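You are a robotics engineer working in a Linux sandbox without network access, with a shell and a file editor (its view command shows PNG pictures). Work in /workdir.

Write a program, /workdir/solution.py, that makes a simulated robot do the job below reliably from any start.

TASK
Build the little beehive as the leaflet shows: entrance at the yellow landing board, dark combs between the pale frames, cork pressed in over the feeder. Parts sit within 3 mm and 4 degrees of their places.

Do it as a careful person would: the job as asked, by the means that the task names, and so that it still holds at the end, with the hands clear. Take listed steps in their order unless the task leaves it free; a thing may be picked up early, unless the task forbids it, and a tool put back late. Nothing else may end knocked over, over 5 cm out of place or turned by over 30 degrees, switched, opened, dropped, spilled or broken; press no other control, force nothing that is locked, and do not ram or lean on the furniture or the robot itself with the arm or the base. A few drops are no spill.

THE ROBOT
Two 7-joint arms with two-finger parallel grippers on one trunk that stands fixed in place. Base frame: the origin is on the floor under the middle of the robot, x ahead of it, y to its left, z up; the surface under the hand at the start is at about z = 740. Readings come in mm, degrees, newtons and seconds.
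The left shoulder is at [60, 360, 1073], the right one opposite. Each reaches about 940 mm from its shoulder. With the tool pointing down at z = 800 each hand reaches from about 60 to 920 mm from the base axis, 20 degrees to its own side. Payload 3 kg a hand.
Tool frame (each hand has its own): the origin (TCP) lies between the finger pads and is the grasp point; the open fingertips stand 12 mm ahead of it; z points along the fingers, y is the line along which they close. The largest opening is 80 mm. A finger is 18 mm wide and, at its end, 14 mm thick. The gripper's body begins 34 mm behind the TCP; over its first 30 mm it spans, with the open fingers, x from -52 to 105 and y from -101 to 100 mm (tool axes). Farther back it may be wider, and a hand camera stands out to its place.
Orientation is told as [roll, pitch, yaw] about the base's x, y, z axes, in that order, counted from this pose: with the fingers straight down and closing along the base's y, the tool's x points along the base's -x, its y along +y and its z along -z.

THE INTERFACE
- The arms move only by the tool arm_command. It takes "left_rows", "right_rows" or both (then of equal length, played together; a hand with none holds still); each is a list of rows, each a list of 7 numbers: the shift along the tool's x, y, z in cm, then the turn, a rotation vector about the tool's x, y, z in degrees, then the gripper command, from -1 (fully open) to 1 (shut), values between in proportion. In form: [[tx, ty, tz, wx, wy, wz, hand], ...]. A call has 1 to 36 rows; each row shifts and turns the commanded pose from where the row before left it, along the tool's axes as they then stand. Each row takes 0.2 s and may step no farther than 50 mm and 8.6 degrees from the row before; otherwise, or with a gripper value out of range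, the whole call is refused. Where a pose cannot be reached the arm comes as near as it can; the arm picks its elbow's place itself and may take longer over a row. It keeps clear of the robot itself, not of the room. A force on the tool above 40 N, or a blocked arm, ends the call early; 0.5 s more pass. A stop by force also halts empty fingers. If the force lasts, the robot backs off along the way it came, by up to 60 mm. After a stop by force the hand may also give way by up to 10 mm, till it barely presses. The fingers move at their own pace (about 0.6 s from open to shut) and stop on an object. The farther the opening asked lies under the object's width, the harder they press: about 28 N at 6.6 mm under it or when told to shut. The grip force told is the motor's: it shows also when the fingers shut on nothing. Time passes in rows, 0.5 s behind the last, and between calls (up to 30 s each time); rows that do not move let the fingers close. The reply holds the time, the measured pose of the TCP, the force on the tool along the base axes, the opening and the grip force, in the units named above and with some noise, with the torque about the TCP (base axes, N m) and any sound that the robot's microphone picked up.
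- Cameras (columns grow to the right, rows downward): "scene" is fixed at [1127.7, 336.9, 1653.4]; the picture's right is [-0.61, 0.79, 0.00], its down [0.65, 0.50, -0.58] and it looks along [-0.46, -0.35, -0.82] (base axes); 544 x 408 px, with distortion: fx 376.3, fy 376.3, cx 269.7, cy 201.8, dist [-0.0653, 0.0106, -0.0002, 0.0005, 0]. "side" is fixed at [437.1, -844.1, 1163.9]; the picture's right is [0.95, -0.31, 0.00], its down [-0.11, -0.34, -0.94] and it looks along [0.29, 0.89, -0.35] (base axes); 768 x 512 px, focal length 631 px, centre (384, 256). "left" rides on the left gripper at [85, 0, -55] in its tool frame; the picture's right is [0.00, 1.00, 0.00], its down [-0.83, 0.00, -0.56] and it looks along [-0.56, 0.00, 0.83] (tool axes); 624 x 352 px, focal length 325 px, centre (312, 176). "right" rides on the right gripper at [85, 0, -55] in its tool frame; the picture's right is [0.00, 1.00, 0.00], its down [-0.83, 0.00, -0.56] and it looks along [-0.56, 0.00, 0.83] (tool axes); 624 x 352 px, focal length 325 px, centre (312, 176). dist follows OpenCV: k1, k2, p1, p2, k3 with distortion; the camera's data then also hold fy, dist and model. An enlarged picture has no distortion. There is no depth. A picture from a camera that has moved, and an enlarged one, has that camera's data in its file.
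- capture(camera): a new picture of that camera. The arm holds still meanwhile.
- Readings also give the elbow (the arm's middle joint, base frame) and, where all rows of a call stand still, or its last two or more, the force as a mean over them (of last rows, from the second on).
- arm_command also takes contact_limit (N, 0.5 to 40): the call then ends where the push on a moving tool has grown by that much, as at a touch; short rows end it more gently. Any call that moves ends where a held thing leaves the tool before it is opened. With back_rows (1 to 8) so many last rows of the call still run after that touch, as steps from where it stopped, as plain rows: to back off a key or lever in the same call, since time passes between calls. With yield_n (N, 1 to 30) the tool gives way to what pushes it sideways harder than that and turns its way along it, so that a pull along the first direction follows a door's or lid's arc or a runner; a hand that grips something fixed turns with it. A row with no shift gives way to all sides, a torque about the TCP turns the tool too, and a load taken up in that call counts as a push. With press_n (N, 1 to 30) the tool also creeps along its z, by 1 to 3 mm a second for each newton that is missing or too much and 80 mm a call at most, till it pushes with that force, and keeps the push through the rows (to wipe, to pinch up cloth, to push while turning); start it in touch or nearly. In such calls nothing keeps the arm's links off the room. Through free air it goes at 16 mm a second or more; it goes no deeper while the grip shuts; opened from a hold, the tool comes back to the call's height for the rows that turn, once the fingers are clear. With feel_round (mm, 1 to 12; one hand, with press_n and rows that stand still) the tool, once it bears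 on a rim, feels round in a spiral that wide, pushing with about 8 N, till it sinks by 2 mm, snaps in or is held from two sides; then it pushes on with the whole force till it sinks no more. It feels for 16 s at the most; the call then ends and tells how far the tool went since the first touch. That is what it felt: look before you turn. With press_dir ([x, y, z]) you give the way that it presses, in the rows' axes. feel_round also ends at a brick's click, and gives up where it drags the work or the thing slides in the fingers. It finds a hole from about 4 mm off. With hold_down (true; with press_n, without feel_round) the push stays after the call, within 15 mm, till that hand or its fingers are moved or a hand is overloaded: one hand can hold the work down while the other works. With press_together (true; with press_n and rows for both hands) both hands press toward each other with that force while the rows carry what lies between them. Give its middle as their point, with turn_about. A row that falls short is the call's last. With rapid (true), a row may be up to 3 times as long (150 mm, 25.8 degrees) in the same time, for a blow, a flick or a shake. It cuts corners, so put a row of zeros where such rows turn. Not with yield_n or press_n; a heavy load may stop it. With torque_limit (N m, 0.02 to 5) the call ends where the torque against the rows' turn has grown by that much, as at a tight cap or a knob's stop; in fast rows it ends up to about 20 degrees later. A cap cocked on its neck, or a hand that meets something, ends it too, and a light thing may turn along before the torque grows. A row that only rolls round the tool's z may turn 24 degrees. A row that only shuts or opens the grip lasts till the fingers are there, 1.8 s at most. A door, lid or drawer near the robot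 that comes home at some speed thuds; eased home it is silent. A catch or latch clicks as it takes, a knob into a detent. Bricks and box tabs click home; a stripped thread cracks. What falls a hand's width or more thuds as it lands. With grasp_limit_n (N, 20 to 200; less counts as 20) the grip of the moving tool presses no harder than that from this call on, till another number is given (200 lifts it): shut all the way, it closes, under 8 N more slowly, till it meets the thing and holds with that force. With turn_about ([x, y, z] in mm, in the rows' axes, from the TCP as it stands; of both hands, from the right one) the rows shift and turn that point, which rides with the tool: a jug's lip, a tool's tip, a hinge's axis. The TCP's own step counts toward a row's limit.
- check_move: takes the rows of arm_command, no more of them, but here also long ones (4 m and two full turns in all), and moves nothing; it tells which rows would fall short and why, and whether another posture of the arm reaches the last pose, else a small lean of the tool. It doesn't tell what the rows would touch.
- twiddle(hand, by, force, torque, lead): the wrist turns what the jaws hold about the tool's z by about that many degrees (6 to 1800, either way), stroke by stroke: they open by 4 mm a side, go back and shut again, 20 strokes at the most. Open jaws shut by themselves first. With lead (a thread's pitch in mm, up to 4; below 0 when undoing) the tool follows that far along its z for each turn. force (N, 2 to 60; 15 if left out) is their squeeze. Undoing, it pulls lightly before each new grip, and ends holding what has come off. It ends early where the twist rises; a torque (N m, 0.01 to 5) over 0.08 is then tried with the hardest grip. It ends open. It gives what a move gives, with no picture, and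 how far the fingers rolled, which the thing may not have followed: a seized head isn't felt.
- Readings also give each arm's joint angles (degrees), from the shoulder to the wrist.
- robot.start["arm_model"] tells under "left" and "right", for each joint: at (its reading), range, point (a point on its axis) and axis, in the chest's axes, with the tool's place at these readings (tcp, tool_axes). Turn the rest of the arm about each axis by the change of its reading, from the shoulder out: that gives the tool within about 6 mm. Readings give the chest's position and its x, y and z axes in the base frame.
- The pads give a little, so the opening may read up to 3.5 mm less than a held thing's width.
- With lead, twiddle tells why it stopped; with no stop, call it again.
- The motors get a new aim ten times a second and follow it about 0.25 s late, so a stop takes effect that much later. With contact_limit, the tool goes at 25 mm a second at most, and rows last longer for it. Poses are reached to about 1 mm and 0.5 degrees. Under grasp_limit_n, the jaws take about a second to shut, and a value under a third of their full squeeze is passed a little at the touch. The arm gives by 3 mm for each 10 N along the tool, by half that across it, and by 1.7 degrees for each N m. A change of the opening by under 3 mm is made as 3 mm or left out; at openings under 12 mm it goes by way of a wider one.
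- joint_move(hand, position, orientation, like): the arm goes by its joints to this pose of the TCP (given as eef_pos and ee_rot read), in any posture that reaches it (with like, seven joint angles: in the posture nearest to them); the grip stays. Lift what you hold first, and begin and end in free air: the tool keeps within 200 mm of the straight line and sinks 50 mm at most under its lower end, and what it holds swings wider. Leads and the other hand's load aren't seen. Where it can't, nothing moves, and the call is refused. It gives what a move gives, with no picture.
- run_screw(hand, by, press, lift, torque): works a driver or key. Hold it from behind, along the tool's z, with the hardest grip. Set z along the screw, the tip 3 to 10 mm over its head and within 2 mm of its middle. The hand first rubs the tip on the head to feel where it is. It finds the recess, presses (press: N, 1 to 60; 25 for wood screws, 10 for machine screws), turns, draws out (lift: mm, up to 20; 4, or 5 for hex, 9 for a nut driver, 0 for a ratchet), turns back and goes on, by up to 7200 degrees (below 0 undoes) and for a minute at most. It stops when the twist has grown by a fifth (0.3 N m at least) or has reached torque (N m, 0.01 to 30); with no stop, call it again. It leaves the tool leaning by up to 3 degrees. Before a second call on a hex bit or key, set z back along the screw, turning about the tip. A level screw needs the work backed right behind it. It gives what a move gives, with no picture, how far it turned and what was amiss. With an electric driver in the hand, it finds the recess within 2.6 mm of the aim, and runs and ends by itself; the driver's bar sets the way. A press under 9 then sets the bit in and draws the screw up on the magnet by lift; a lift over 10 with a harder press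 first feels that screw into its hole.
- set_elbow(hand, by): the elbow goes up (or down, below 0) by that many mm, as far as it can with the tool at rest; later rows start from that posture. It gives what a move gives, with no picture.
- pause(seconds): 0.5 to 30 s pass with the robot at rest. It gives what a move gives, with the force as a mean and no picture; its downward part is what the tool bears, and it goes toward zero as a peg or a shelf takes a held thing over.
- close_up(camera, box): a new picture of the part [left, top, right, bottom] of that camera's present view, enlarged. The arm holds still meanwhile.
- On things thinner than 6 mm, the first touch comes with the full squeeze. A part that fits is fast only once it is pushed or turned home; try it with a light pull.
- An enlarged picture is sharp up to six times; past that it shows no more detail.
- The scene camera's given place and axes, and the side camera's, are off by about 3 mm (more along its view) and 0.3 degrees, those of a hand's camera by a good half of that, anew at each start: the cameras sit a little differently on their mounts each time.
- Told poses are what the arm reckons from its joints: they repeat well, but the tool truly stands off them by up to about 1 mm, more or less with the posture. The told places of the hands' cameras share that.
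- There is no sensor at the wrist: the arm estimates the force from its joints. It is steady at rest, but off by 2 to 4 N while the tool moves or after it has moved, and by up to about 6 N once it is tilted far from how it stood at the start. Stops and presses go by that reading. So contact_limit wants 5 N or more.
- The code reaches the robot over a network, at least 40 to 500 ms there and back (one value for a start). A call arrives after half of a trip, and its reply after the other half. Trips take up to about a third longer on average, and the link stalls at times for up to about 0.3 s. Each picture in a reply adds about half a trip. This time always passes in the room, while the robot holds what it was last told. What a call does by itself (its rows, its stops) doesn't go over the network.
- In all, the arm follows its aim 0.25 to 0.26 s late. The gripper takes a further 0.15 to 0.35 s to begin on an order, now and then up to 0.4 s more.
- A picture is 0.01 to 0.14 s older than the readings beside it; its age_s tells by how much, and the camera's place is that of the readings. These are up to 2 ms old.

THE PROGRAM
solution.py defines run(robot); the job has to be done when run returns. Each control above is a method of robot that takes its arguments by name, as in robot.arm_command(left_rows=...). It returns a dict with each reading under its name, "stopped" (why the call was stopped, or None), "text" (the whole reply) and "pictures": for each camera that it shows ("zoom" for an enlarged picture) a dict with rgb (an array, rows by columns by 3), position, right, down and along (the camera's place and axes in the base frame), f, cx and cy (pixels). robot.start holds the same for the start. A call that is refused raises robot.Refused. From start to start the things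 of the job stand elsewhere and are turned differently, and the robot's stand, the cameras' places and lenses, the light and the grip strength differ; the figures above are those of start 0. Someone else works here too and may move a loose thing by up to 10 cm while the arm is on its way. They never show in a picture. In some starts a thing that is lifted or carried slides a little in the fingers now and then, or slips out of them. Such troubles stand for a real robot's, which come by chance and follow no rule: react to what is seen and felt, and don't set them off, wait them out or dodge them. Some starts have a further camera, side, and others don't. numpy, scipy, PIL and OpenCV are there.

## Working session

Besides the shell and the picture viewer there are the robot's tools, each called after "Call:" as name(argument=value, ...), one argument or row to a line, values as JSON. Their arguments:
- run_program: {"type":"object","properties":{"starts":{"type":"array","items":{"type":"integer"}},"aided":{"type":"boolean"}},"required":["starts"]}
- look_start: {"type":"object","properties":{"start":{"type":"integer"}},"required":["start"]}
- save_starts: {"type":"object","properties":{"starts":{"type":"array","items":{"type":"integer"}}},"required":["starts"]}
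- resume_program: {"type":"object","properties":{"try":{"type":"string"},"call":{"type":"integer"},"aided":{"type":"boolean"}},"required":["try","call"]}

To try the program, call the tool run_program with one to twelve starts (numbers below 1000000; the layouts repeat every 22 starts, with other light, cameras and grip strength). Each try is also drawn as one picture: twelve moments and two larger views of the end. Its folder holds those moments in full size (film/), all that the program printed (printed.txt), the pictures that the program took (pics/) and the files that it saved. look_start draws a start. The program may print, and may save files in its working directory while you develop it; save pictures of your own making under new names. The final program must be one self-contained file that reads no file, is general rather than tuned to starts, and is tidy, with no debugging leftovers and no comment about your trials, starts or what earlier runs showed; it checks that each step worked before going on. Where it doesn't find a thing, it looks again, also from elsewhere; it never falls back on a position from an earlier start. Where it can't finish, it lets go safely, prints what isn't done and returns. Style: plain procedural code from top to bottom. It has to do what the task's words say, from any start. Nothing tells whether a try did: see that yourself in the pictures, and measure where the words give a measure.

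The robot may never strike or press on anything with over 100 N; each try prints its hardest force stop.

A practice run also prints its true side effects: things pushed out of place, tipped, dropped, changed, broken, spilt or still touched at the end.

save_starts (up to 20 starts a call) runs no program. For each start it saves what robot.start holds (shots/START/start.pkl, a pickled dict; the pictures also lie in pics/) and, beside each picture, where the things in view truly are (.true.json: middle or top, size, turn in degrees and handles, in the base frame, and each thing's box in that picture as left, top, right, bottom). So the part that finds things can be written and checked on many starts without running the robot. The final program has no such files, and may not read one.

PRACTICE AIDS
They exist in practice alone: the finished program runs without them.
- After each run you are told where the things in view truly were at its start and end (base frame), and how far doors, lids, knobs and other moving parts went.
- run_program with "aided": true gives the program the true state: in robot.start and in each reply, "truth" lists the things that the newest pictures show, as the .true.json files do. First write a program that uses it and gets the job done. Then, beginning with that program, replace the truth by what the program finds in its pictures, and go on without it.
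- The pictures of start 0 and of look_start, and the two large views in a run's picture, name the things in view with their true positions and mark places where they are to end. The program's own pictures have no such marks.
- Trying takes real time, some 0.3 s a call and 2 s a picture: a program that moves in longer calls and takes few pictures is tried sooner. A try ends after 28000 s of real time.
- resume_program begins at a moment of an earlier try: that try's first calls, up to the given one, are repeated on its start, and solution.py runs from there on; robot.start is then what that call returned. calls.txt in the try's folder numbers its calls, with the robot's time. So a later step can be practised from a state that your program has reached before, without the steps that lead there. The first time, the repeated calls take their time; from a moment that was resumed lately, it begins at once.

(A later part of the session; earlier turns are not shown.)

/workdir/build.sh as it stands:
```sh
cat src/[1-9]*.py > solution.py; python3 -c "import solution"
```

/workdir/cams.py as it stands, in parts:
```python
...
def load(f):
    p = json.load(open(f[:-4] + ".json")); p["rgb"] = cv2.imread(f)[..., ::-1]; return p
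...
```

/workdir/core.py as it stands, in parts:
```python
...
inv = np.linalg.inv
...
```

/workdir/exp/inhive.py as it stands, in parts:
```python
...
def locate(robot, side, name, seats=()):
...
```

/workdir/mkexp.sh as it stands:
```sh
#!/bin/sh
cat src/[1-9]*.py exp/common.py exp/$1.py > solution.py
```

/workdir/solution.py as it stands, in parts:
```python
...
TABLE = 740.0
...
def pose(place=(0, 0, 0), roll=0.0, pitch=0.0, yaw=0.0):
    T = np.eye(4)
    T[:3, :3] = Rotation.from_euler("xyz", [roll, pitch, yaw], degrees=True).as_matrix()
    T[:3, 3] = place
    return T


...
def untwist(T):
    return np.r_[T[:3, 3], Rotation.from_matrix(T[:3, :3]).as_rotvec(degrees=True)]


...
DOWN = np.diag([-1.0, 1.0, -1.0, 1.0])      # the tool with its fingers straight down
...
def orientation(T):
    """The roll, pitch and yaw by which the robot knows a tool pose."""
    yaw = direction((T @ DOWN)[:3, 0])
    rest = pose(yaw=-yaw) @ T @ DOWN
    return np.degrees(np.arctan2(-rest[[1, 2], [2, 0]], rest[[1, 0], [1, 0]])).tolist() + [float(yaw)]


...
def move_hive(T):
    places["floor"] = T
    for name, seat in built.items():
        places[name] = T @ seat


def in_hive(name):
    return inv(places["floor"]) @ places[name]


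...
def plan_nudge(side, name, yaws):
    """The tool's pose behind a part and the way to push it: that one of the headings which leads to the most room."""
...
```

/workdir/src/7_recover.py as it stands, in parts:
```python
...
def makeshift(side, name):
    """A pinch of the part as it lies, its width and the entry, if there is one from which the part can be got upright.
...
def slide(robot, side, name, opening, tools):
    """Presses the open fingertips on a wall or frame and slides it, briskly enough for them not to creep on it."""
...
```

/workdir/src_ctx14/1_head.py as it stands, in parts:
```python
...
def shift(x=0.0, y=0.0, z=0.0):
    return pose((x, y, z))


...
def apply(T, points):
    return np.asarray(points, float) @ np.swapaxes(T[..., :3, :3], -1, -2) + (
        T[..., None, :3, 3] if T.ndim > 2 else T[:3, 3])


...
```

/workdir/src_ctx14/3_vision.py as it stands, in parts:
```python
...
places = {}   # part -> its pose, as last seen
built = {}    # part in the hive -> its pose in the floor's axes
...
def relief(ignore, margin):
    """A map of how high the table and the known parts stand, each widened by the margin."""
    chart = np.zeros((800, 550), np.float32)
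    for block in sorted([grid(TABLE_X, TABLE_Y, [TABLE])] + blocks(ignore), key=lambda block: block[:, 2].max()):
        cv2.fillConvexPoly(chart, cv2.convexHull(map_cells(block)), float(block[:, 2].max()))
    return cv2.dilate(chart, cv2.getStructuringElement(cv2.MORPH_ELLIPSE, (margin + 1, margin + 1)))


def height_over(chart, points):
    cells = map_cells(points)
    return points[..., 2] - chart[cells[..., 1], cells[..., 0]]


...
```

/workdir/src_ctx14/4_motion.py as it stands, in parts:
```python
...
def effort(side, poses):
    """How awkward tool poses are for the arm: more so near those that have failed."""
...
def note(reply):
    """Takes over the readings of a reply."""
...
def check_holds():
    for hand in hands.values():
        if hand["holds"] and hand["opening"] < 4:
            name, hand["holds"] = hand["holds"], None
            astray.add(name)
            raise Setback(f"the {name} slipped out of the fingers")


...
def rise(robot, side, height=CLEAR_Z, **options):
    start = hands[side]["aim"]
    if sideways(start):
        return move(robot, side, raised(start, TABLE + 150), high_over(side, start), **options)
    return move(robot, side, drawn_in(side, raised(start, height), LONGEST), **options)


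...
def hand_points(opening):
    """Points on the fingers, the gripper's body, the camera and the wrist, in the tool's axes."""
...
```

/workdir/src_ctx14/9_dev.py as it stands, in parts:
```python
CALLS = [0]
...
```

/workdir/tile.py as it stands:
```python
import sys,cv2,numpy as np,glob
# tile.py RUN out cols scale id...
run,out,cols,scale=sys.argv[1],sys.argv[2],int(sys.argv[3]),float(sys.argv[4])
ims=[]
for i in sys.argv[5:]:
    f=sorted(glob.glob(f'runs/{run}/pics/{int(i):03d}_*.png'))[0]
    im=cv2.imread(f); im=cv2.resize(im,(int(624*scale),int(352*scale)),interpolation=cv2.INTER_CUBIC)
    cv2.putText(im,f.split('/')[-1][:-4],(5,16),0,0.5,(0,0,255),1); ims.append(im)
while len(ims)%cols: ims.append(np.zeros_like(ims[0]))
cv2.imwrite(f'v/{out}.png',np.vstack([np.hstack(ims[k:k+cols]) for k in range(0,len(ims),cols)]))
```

View /workdir/runs/076_start1073/film.png

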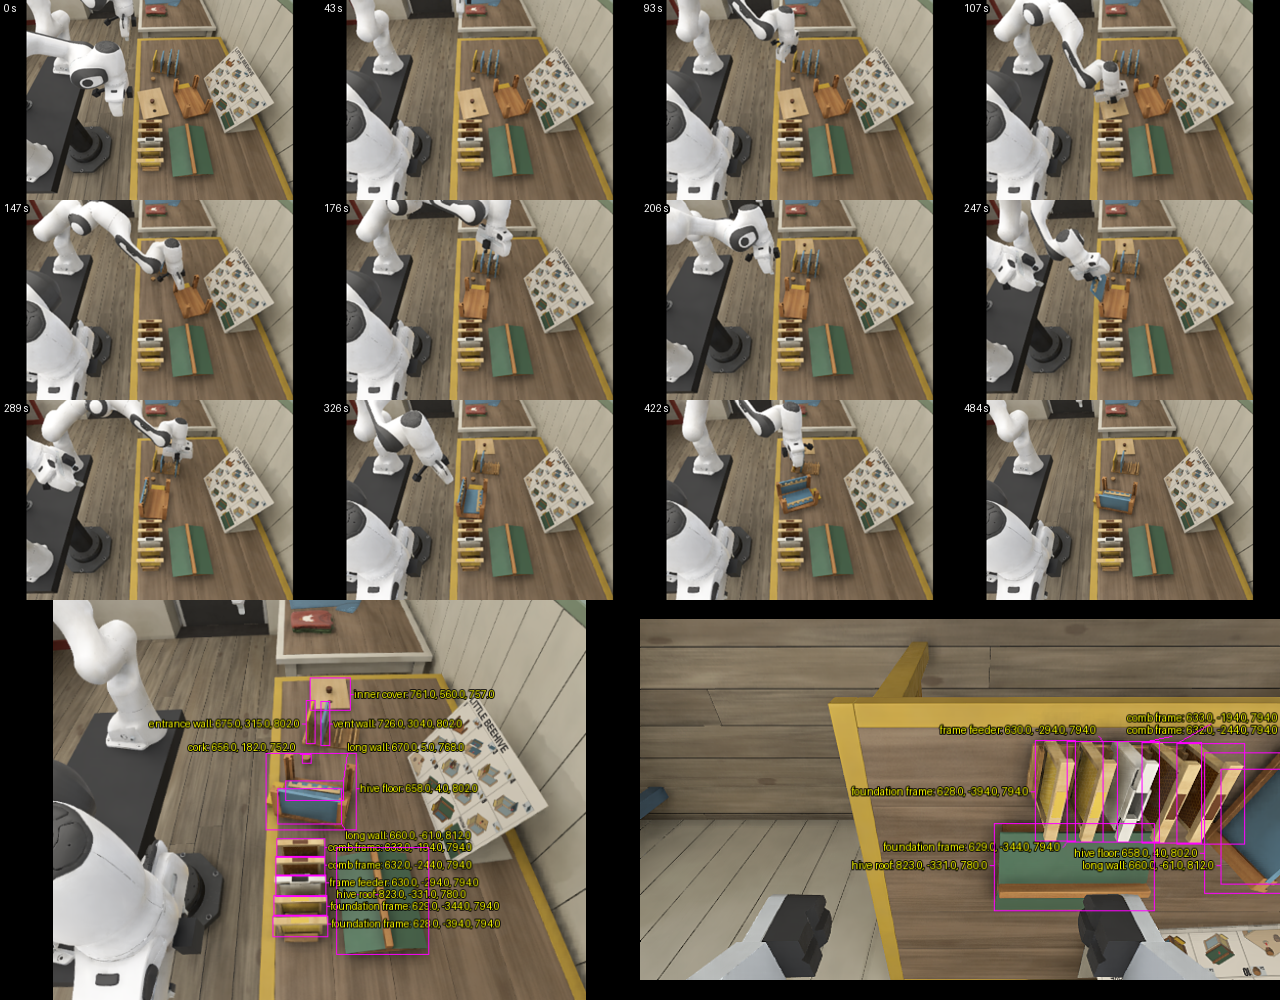

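```bash
cd /workdir && sh build.sh && cat > tin2.py <<'E'
import pickle, sys, time, numpy as np, solution as S
from solution import *
np.set_printoptions(suppress=True, precision=1, linewidth=160)
sn = pickle.load(open("runs/076_start1073/snaps.pkl", "rb"))
name, T, merit, snap = [x for (tag, c), x in sn.items() if tag == "locate"][-1]
for k in ("places", "built", "waited", "hands", "astray"):
    getattr(S, k).update(snap[k])
inhive = S.in_hive(name)
print(untwist(inhive), {k: untwist(v) for k, v in built.items()})
real = S.effort
for hx, hy, hyaw, d in ((677, 0, -16, 180), (640, 0, -16, 180), (640, 0, -165, 0), (660, 0, -165, 0), (660, 0, -100, 0), (660, 0, -100, 180)):
    move_hive(pose((hx, hy, TABLE), yaw=hyaw)); places[name] = places["floor"] @ inhive
    for side in ("left", "right", "free"):
        S.effort = real if side != "free" else (lambda s, p: np.zeros(len(p)))
        S.trace = lambda *a: None
        t = time.time()
        r = plan_nudge(side if side != "free" else "left", name, [hyaw + d])
        print(hx, hyaw, d, side, None if r is None else (untwist(inv(places["floor"]) @ r[0] @ DOWN), np.round(orientation(r[0]))), round(time.time() - t, 1))
E
python3 tin2.py; cat src/3_vision.py | sed -n '/^def relief/,/^def [a-gi-z]/p' | head -60
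```

```text
[  -9.8   56.4   24.8    3.1 -125.2 -126.7] {'long wall 2': array([  0., -66., 125.,   0.,   0.,   0.])}
677 -16 180 left None 1.7
677 -16 180 right None 1.6
677 -16 180 free None 1.6
640 -16 180 left None 1.4
640 -16 180 right None 1.6
640 -16 180 free None 1.6
640 -165 0 left None 1.6
640 -165 0 right None 1.5
640 -165 0 free None 1.6
660 -165 0 left None 1.6
660 -165 0 right None 1.6
660 -165 0 free None 1.3
660 -100 0 left None 1.6
660 -100 0 right None 1.6
660 -100 0 free None 1.3
660 -100 180 left None 1.5
660 -100 180 right None 1.7
660 -100 180 free None 1.5
def relief(ignore, margin):
    """A map of how high the table and the known parts stand, each widened by the margin."""
    chart = np.zeros((800, 550), np.float32)
    for block in sorted([grid(TABLE_X, TABLE_Y, [TABLE])] + blocks(ignore), key=lambda block: block[:, 2].max()):
        cv2.fillConvexPoly(chart, cv2.convexHull(map_cells(block)), float(block[:, 2].max()))
    return cv2.dilate(chart, cv2.getStructuringElement(cv2.MORPH_ELLIPSE, (margin + 1, margin + 1)))


def height_over(chart, points):
    cells = map_cells(points)
    return points[..., 2] - chart[cells[..., 1], cells[..., 0]]


def backdrop(view, name):
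```

```bash
cd /workdir && for d in runs/032_* runs/047_* runs/048_* runs/063_* runs/071_* runs/073_*; do n=$(grep -c "slipped" $d/printed.txt); [ $n -gt 0 ] && echo "$d: $(grep slipped $d/printed.txt | sed 's/Setback: the //; s/ slipped out of the fingers//' | tr '\n' ';') -> $(grep -E 'built|Not fitted' $d/printed.txt | cut -c1-30)"; done; cat runs/073_start111/printed.txt | head -30
```

```text
runs/032_start69: roof;roof; -> The hive is built.
runs/047_start76: pale frame 2; -> The hive is built.
runs/047_start77: cover;pale frame 2; -> The hive is built.
runs/047_start83: cover;long wall 1; -> The hive is built.
runs/047_start84: cover;cover;cover; -> The hive is built.
runs/048_start90: comb 2; -> The hive is built.
runs/048_start92: long wall 1; -> Not fitted: long wall 1, entra
runs/048_start94: entrance wall;roof; -> The hive is built.
runs/048_start95: comb 2;comb 2; -> The hive is built.
runs/048_start97: pale frame 2; -> The hive is built.
runs/063_start100: cover; -> The hive is built.
runs/063_start101: comb 1; -> The hive is built.
runs/063_start106: roof; -> The hive is built.
runs/063_start108: comb 2; -> The hive is built.
runs/071_start2040: pale frame 2; -> The hive is built.
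runs/071_start2056: entrance wall;comb 2; -> The hive is built.
runs/071_start2138: long wall 1;pale frame 2; -> The hive is built.
runs/073_start111: long wall 2; -> Not fitted: long wall 1, long 
runs/073_start113: long wall 1;feeder;roof; -> The hive is built.
runs/073_start114: pale frame 1; -> The hive is built.
runs/073_start116: pale frame 2; -> The hive is built.
runs/073_start117: comb 1;comb 1; -> The hive is built.
runs/073_start119: comb 2; -> The hive is built.
Setback: the long wall 2 slipped out of the fingers
Stopped: the long wall 2 could not be got back
Not fitted: long wall 1, long wall 2, entrance wall, vent wall, feeder, comb 1, comb 2, pale frame 1, pale frame 2, cover, cork, roof
```

```bash
cd /workdir && ls runs/073_start111/pics | grep png | tr '\n' ' ' | cut -c1-900; echo; ls runs/048_start92/pics | grep png | tr '\n' ' ' | cut -c1-1200; echo; cat runs/048_start92/printed.txt; sed -n 80,110p runs/073_start111/calls.txt | cut -c1-150
```

```text
000_left.png 000_right.png 000_scene.png 000_side.png 004_right.png 006_right.png 010_left.png 013_left.png 016_left.png 018_left.png 021_left.png 023_left.png 026_left.png 028_left.png 042_left.png 044_left.png 053_left.png 056_left.png 058_left.png 061_left.png 065_right.png 068_right.png 070_right.png 073_right.png 077_left.png 079_left.png 090_left.png 092_left.png 094_left.png 107_left.png 109_left.png 112_left.png 125_left.png 127_left.png 129_left.png 142_left.png 144_left.png 146_left.png 149_zoom.png 151_zoom.png 153_zoom.png 165_left.png 167_left.png 170_left.png 182_left.png 184_left.png 187_left.png 199_left.png 201_left.png 203_left.png 215_left.png 217_left.png 219_left.png 231_left.png 233_left.png 235_left.png 247_left.png 249_left.png 251_left.png 263_left.png 265_left.png 267_left.png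 279_left.png 281_left.png 283_left.png 295_left.png 297_left.png 299_left.png 311_left

000_left.png 000_right.png 000_scene.png 000_side.png 004_right.png 006_right.png 010_left.png 013_left.png 016_left.png 019_left.png 022_left.png 025_left.png 028_left.png 030_left.png 045_left.png 047_left.png 057_left.png 059_left.png 062_left.png 064_left.png 068_right.png 071_right.png 073_right.png 076_right.png 079_left.png 082_left.png 089_left.png 090_zoom.png 092_left.png 093_zoom.png 102_left.png 103_zoom.png 109_left.png 110_zoom.png 112_left.png 114_left.png 131_left.png 134_left.png 136_left.png 163_left.png 165_left.png 168_left.png 170_zoom.png 173_zoom.png 175_zoom.png 201_left.png 204_left.png 206_left.png 208_zoom.png 211_zoom.png 213_zoom.png 239_left.png 241_left.png 243_left.png 246_left.png 248_left.png 250_left.png 252_left.png 255_left.png 257_left.png 259_left.png 261_left.png 264_left.png 266_left.png 268_left.png 270_left.png 273_zoom.png 275_zoom.png 277_zoom.png 

Setback: the left arm did not get where it was sent
Setback: the long wall 1 slipped out of the fingers
Stopped: the long wall 1 lies where it cannot be taken
Not fitted: long wall 1, entrance wall, vent wall, feeder, comb 1, comb 2, pale frame 1, pale frame 2, cover, cork, roof
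80 271.0 s arm_command
81 274.6 s arm_command
82 276.5 s arm_command
83 279.5 s arm_command
84 282.8 s arm_command
85 282.9 s capture
86 287.1 s arm_command
87 287.2 s capture
88 291.9 s arm_command
89 291.9 s capture
90 322.7 s arm_command
91 327.1 s joint_move
92 327.1 s check_move
93 328.6 s arm_command
94 332.0 s arm_command
95 334.0 s arm_command
96 337.3 s arm_command
97 339.3 s arm_command
98 342.2 s arm_command
99 345.4 s arm_command
100 345.4 s capture
101 349.7 s arm_command
102 349.7 s capture
103 354.4 s arm_command
104 354.5 s capture
105 386.0 s arm_command
106 390.4 s joint_move
107 390.5 s check_move
108 392.2 s arm_command
109 395.6 s arm_command
110 397.6 s arm_command
```

```bash
cd /workdir && python3 tile.py 073_start111 a 2 1 90 92 94 109 && python3 tile.py 048_start92 b 2 1 131 134 136 165 && python3 - <<'E'
import cv2, numpy as np
cv2.imwrite('/workdir/v/a.png', np.vstack([cv2.imread('/workdir/v/a.png'), cv2.imread('/workdir/v/b.png')]))
E
```

```text
(no output)
```

View /workdir/v/a.png

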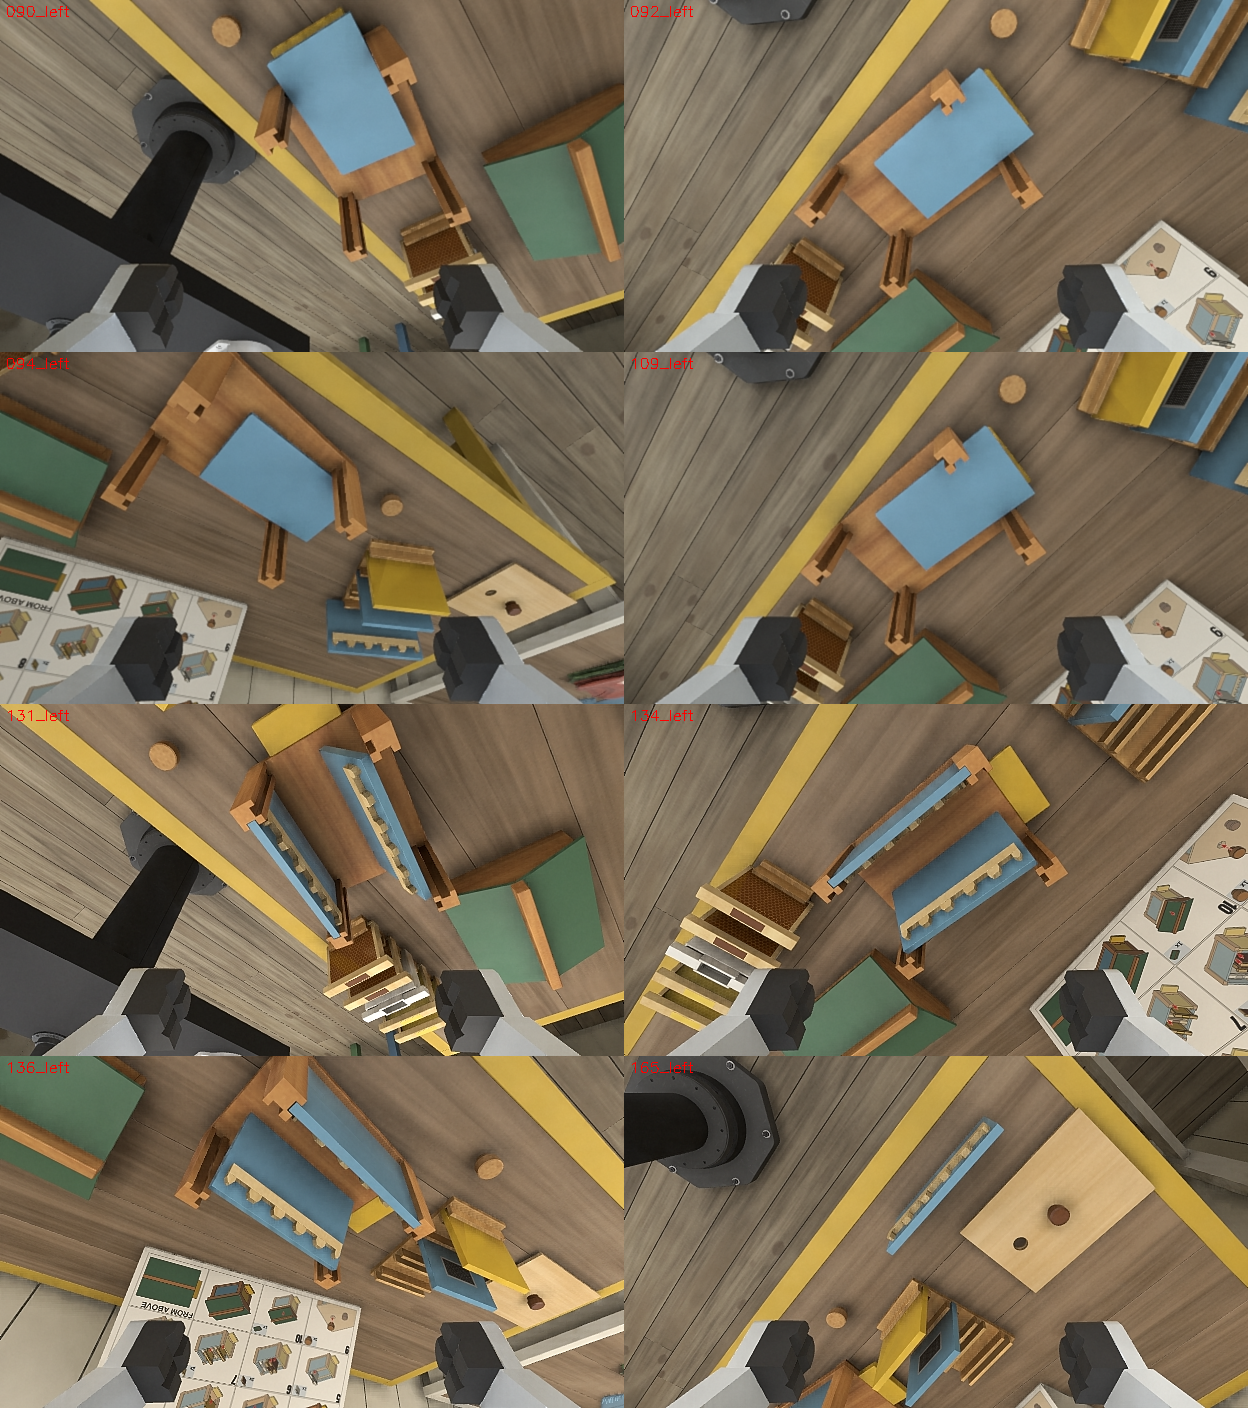

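```bash
cd /workdir && python3 tile.py 048_start92 b 3 0.75 163 168 173 201 204 206 211 239 241 243 259 275; sed -n 135,240p runs/048_start92/calls.txt | awk '{printf "%s:%s:%s ", $1,$2,substr($4,1,4)}'
```

```text
135:431.9:arm_ 136:432.4:capt 137:449.2:arm_ 138:449.6:clos 139:454.7:arm_ 140:455.2:clos 141:459.9:arm_ 142:460.4:clos 143:484.4:arm_ 144:486.3:join 145:486.8:chec 146:488.9:arm_ 147:492.1:arm_ 148:494.7:arm_ 149:498.1:arm_ 150:499.6:arm_ 151:501.4:arm_ 152:504.6:arm_ 153:506.7:arm_ 154:508.9:join 155:509.4:chec 156:512.3:arm_ 157:515.7:arm_ 158:518.0:arm_ 159:520.5:arm_ 160:522.0:arm_ 161:523.6:arm_ 162:525.2:arm_ 163:526.8:arm_ 164:529.8:arm_ 165:533.9:arm_ 166:534.4:capt 167:539.3:arm_ 168:539.8:capt 169:545.1:arm_ 170:545.5:capt 171:563.9:arm_ 172:564.4:clos 173:569.5:arm_ 174:570.0:clos 175:574.8:arm_ 176:575.2:clos 177:588.3:arm_ 178:590.7:join 179:591.2:chec 180:593.4:arm_ 181:596.6:arm_ 182:599.2:arm_ 183:602.6:arm_ 184:604.1:arm_ 185:605.9:arm_ 186:609.1:arm_ 187:611.2:arm_ 188:614.9:join 189:615.3:chec 190:617.5:arm_ 191:620.9:arm_ 192:623.3:arm_ 193:625.7:arm_ 194:627.3:arm_ 195:628.8:arm_ 196:630.4:arm_ 197:632.0:arm_ 198:635.0:arm_ 199:641.4:arm_ 200:641.8:capt 201:646.7:arm_ 202:647.2:capt 203:652.5:arm_ 204:653.0:capt 205:689.8:arm_ 206:690.3:capt 207:695.2:arm_ 208:695.7:capt 209:701.1:arm_ 210:701.5:capt 211:723.3:arm_ 212:723.8:capt 213:728.7:arm_ 214:729.2:capt 215:734.5:arm_ 216:735.0:capt 217:760.5:arm_ 218:761.0:capt 219:765.9:arm_ 220:766.4:capt 221:771.7:arm_ 222:772.2:capt 223:799.5:arm_ 224:800.0:capt 225:804.9:arm_ 226:805.4:capt 227:810.7:arm_ 228:811.2:capt 229:832.4:arm_ 230:832.9:clos 231:838.1:arm_ 232:838.5:clos 233:843.3:arm_ 234:843.7:clos 235:864.0:arm_ 
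```

View /workdir/v/b.png

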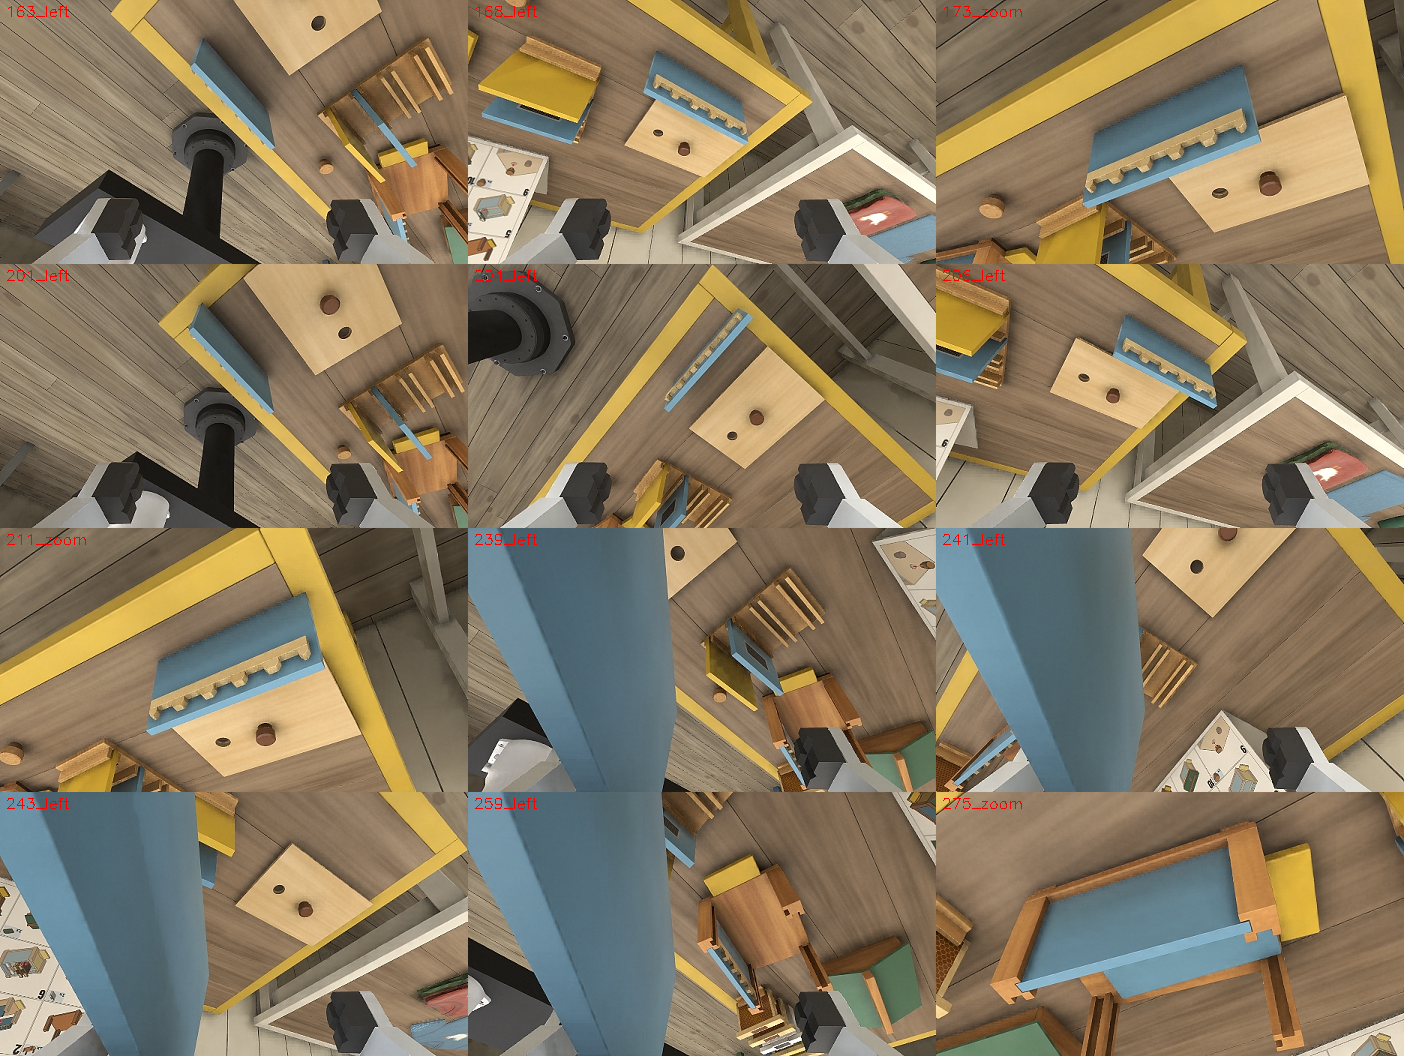

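```bash
cd /workdir && cat exp/common.py; cat > exp/pslide.py <<'E'
def _run(robot):
    import pickle
    sn = pickle.load(open("/workdir/runs/076_start1073/snaps.pkl", "rb"))
    snap = sn[("locate", 131)][-1]
    for k in ("places", "built", "waited", "hands", "astray"):
        globals()[k].update(snap[k])
    note(robot.start)
    CALLS[0] = 131
    name, side = "long wall 1", "left"
    hive = places["floor"]
    T = hive @ pose((45, 8, 28), yaw=-90) @ DOWN @ shift(z=-12)
    print(height_over(relief([name], 2), apply(T, hand_points(80))).min(), effort(side, T[None]))
    tools = np.array([shift(*-d * hive[:3, 0]) @ T for d in np.linspace(0, 80, 9)])
    slide(robot, side, name, 80, tools)
    rise(robot, side, step=20)
    locate(robot, side, name)
    print(untwist(in_hive(name)), makeshift(side, name))
E
sh mkexp.sh pslide; sed -n 128,134p runs/076_start1073/calls.txt
```

```text
def begin(robot):
    for side in SIGN:
        hands[side] = {"mount": np.zeros(6), "gain": np.ones(3), "calibrated": True, "failed": [], "grip": -1.0, "holds": None,
                       "arm": arm_of(__import__("pickle").load(open("/workdir/runs/032_start68/replies.pkl", "rb"))[0], side)}
    note(robot.start)
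    for side, hand in hands.items():
        hand["aim"] = hand["tool"]
        hand["grip"] = float(np.clip(1 - hand["opening"] / 40, -1, 1))


def truth(robot, name, cam="scene"):
    r = robot.capture(camera=cam)
    t = r["truth"]
    t = t["things"] if isinstance(t, dict) else t
    out = [x for x in t if x["name"] == name]
    print("TRUTH", [{k: v for k, v in x.items() if k != "box"} for x in out])
    return out[0] if out else None
128 452.5 s arm_command
129 452.7 s capture
130 457.7 s arm_command
131 457.9 s capture
132 484.1 s arm_command
```

Call:
resume_program(
  try="076_start1073",
  call=131,
  aided=true,
)

```text
start 1073: the program ran to its end; ended at 495 s after 15 calls; force stops 0; side effects: none; picture: runs/077_start1073/film.png
truly, at the start (base frame, mm): hive floor middle [875.0, 1.0, 802.0], turned -78.0 degrees; long wall middle [773.0, 293.0, 802.0], turned 78.0 degrees; long wall middle [824.0, 282.0, 802.0], turned 78.0 degrees; entrance wall middle [675.0, 315.0, 802.0], turned -102.0 degrees; vent wall middle [726.0, 304.0, 802.0], turned -102.0 degrees; foundation frame middle [628.0, -394.0, 794.0], turned -1.0 degrees; comb frame middle [632.0, -244.0, 794.0], turned -1.0 degrees; comb frame middle [633.0, -194.0, 794.0], turned -1.0 degrees; foundation frame middle [629.0, -344.0, 794.0], turned -1.0 degrees; frame feeder middle [630.0, -294.0, 794.0], turned -1.0 degrees; inner cover middle [646.0, -12.0, 757.0], turned -79.0 degrees; hive roof middle [823.0, -331.0, 780.0], turned -90.0 degrees; cork middle [656.0, 182.0, 752.0], turned -98.0 degrees; slotted stand middle [630.0, -294.0, 754.0], turned -1.0 degrees; slotted stand middle [751.0, 298.0, 754.0], turned -102.0 degrees
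truly, at the end (base frame, mm): hive floor middle [657.0, 5.0, 802.0], turned -16.0 degrees; long wall middle [658.0, -60.0, 812.0], turned -16.0 degrees; long wall middle [598.0, 23.0, 768.0], turned 166.0 degrees; entrance wall middle [675.0, 315.0, 802.0], turned -102.0 degrees; vent wall middle [726.0, 304.0, 802.0], turned -102.0 degrees; foundation frame middle [628.0, -394.0, 794.0], turned -1.0 degrees; comb frame middle [632.0, -244.0, 794.0], turned -1.0 degrees; comb frame middle [633.0, -194.0, 794.0], turned -1.0 degrees; foundation frame middle [629.0, -344.0, 794.0], turned -1.0 degrees; frame feeder middle [630.0, -294.0, 794.0], turned -1.0 degrees; inner cover middle [761.0, 560.0, 757.0], turned -90.0 degrees; hive roof middle [823.0, -331.0, 780.0], turned -90.0 degrees; cork middle [656.0, 182.0, 752.0], turned -98.0 degrees; slotted stand middle [630.0, -294.0, 754.0], turned -1.0 degrees
0.],
       [0., 0., 1., 0.],
       [0., 0., 0., 1.]]), np.float64(16.0), np.float64(0.0)), None)
```

```bash
cd /workdir && cut -c1-220 runs/077_start1073/printed.txt | grep -v option | head -50
```

```text
8.967413395158133 [3.71273885]
#131 slide 80 [ 722.6   -5.9  779.8 -180.    -0.    74.1] [ 645.6   16.   779.8 -180.    -0.    74.1]
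  #132 t459.4 l n1 [ 553.8  -75.2 1089.8   -0.1  -11.1   35. ] err [ 0.  -0.   0.2  0.1 -0.1  0. ] F [ 0.2 -0.4 -1.2] w 79.8 
  #133 t464.1 l n0 [ 717.5   -3.2 1089.3    0.2   -0.1 -105.9] err [-0.1  0.2  0.7 -0.2 -0.1 -0. ] F [ 0.9 -1.6  0.2] w 79.8 
#133 joints [ 25.5  41.9   6.1  54.1  -4.   84.  -75.5] [ 26.91  42.04   3.65  53.61  -2.45  84.42 -76.07]
#134 reach every row is in reach
  #135 t466.3 l n6 [ 722.5   -5.8 1010.4    0.2   -0.1 -105.9] err [ 0.1 -0.1 -0.4 -0.2 -0.1 -0. ] F [0.9 0.6 0.8] w 79.8 
  #136 t469.8 l n14 [ 722.2   -5.8  815.3    0.2   -0.1 -105.9] err [ 0.  -0.4 -0.5 -0.2 -0.1 -0. ] F [ 0.5 -0.4  0.3] w 79.8 
  #137 t472.0 l n7 [ 722.4   -6.   784.3    0.2   -0.1 -105.9] err [-0.1 -0.1 -0.5 -0.2 -0.1 -0. ] F [ 0.6 -0.7 -0.2] w 79.8 
  #138 t475.9 l n16 [ 649.7   12.7  781.2   -0.2   -0.2 -105.8] err [-2.1  3.9  2.6  0.2 -0.2 -0.1] F [ 5.8 -4.9 14.4] w 78.9 
  #139 t478.1 l n7 [ 646.5   16.1  817.     0.     0.  -105.8] err [ 0.3 -0.1 11.8 -0.  -0.  -0.1] F [ 0.6 -0.5 -0.4] w 79.8 
  #140 t481.4 l n13 [ 646.3   15.7  980.4    0.     0.  -105.8] err [-0.4 -0.1 -0.4  0.   0.   0. ] F [ 0.  -0.1  0.4] w 79.8 
  #141 t484.1 l n10 [ 664.2  102.1 1084.2   -0.1   -2.9 -130. ] err [ 0.4  0.4  0.   0.1  0.1 -0. ] F [ 0.3  0.  -0.4] w 79.8 
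  #143 t488.9 l n18 [ 585.1   43.4 1099.4    0.    11.2  -50.3] err [ 0.3 -0.3 -0.2 -0.1  0.2  0.3] F [ 0.6 -1.   0. ] w 79.8 
  #145 t494.1 l n20 [ 484.9  -54.4 1067.6   -0.2  -11.2   35. ] err [ 0.   0.  -0.1  0.2 -0.2  0. ] F [ 1.9 -0.9 -0.5] w 79.8 
#146 hive left [675.5   0.3 740.    0.   -0.  -15.7] 0.89
#146 locate long wall 1 [611.   73.4 764.8  89.4   0.1 166.1] 0.83 
#146 makeshift 140.02 [ 80.8   0.  -92.6  -0.   75.  180. ] [0. 0. 0. 0. 0. 0.] 16.00 0.00 None
[ -82.00033854   52.93317461   24.82715826    2.15291882 -125.66153616 -127.06339457] (array([[ -0.25881905,  -0.        ,  -0.96592583,  80.79555496],
       [  0.        ,  -1.        ,   0.        ,   0.        ],
       [ -0.96592583,  -0.        ,   0.25881905, -92.55291427],
       [  0.        ,   0.        ,   0.        ,   1.        ]]), 9, (array([[1., 0., 0., 0.],
       [0., 1., 0., 0.],
       [0., 0., 1., 0.],
       [0., 0., 0., 1.]]), np.float64(16.0), np.float64(0.0)), None)
                                                                                                                                                                                                                            
```

```bash
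cd /workdir; for s in 1072 1076; do grep -B4 -A9 PLAN runs/076_start$s/printed.txt | cut -c1-190; echo; done
```

```text
  #69 t229.9 l n8 [773.9 308.2 835.3  -0.1   0.   93.9] err [-0.2 -0.5 -0.3  0.1 -0.  -0.2] F [-1.7 -0.1  1.7] w 32.1 
  #70 t231.2 l n1 [773.9 308.2 835.2   0.    0.   93.9] err [-0.2 -0.5 -0.2 -0.   0.  -0.2] F [-1.7 -0.1  1.7] w 15.9 
  #71 t232.6 l n4 [774.1 308.3 862.9   0.    0.   93.9] err [-0.3 -0.7  0.1 -0.   0.  -0.2] F [-0.6 -0.2 -2.4] w 15.9 
  #72 t234.7 l n7 [774.2 308.2 980.4  -0.1   0.   93.9] err [-0.2 -0.8 -0.4  0.1 -0.  -0.2] F [-0.7 -1.  -1.6] w 15.9 
PLAN 0 face -1 cross False [37. 46. 22.  0.  0. -0.]
  #73 t239.8 l n32 [729.8 132.3 979.8   7.2   0.   -6.6] err [168.1  15.4 -16.3   5.2  17.2 -92. ] F [-1.1  0.3 -0.7] w 15.9 
  #74 t241.9 l n6 [ 729.4  132.2 1090.2    7.2    0.    -7.1] err [ 0.4 -0.1 -0.2 -0.  -0.1  0.5] F [-0.1 -0.3 -2.2] w 15.9 
#75 refused
  #76 t245.1 l n36 [ 717.2   90.8 1069.8    7.     1.7  -23.9] err [120.2  12.7  15.1   5.9  13.8 -70.7] F [ 0.6  0.7 -0.5] w 15.9 
#76 joints [-18.6  73.6  98.7  68.6 -83.2 108.6  27.2] [ 29.28  27.53   4.76  81.01  -8.94  58.89 -63.17]
Stopped: the left arm did not get into its posture
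  #77 t246.6 l n1 [ 717.5   91.  1089.9    7.     1.7  -23.8] err [-0.2  0.3  0.1  0.   0.  -0.1] F [ 0.5  0.5 -0.5] w 15.9 
#78 refused
  #79 t247.6 l n36 [ 716.4   89.7 1089.7    7.     1.7  -24.3] err [-128.3   27.1 -109.    -2.6  -18.9  -61. ] F [ 0.1  0.6 -2. ] w 15.9 

  #61 t214.6 l n8 [811.2 290.4 835.4  -0.1   0.2  95.1] err [ 0.  -0.6 -0.4  0.1  0.2 -0.1] F [ 1.1 -0.7  0.4] w 32.0 
  #62 t215.8 l n1 [811.1 290.4 835.5  -0.1   0.2  95.1] err [ 0.  -0.5 -0.5  0.1  0.2 -0.1] F [ 0.8 -0.7  0.6] w 15.8 
  #63 t217.2 l n4 [811.  291.  863.3  -0.1   0.2  95.2] err [-0.6 -0.5 -0.3  0.1  0.2 -0.2] F [ 0.7 -0.6 -1.8] w 15.8 
  #64 t219.2 l n7 [810.4 291.1 980.   -0.1   0.2  95.2] err [-0.7  0.1  0.   0.1  0.2 -0.2] F [-1.4 -0.6 -2.3] w 15.8 
PLAN 0 face -1 cross False [36. 46. 22.  0.  0.  1.]
  #65 t223.2 l n33 [759.6 123.9 980.    6.9   0.1  -2.4] err [171.3  28.  -13.3   5.4  17.6 -95.2] F [ 0.5  1.1 -1.9] w 15.8 
  #66 t225.2 l n6 [ 759.9  123.4 1089.6    6.9    0.1   -2.4] err [-0.3 -0.5  0.3  0.  -0.  -0. ] F [ 0.4 -0.7 -1.7] w 15.8 
#67 refused
  #68 t228.9 l n27 [ 750.2   77.4 1086.7    6.6   -1.   -25.4] err [123.9  20.6   8.6   5.7  12.3 -72.8] F [ 1.6 -0.6 -1.4] w 15.8 
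#68 joints [-11.3  68.1  89.7  56.1 -78.1 103.2  19.9] [ 29.94  32.5    4.14  73.11  -8.95  61.9  -62.62]
Stopped: the left arm did not get into its posture
  #69 t230.4 l n1 [ 750.    77.5 1089.2    6.6   -1.   -25.4] err [ 0.2 -0.1  0.8 -0.  -0.  -0. ] F [ 1.3  0.7 -2.3] w 15.8 
  #70 t234.7 l n0 [ 604.9  530.2 1090.2   -0.2   -0.2  -90.1] err [ 0.2 -0.1 -0.2  0.2 -0.2  0.1] F [ 0.7 -1.6 -1.9] w 15.8 
#70 joints [ -20.2    3.3    2.9  111.5    0.    65.4 -107.5] [ -14.26    3.21   -3.14  111.72    0.19   65.08 -107.48]
```

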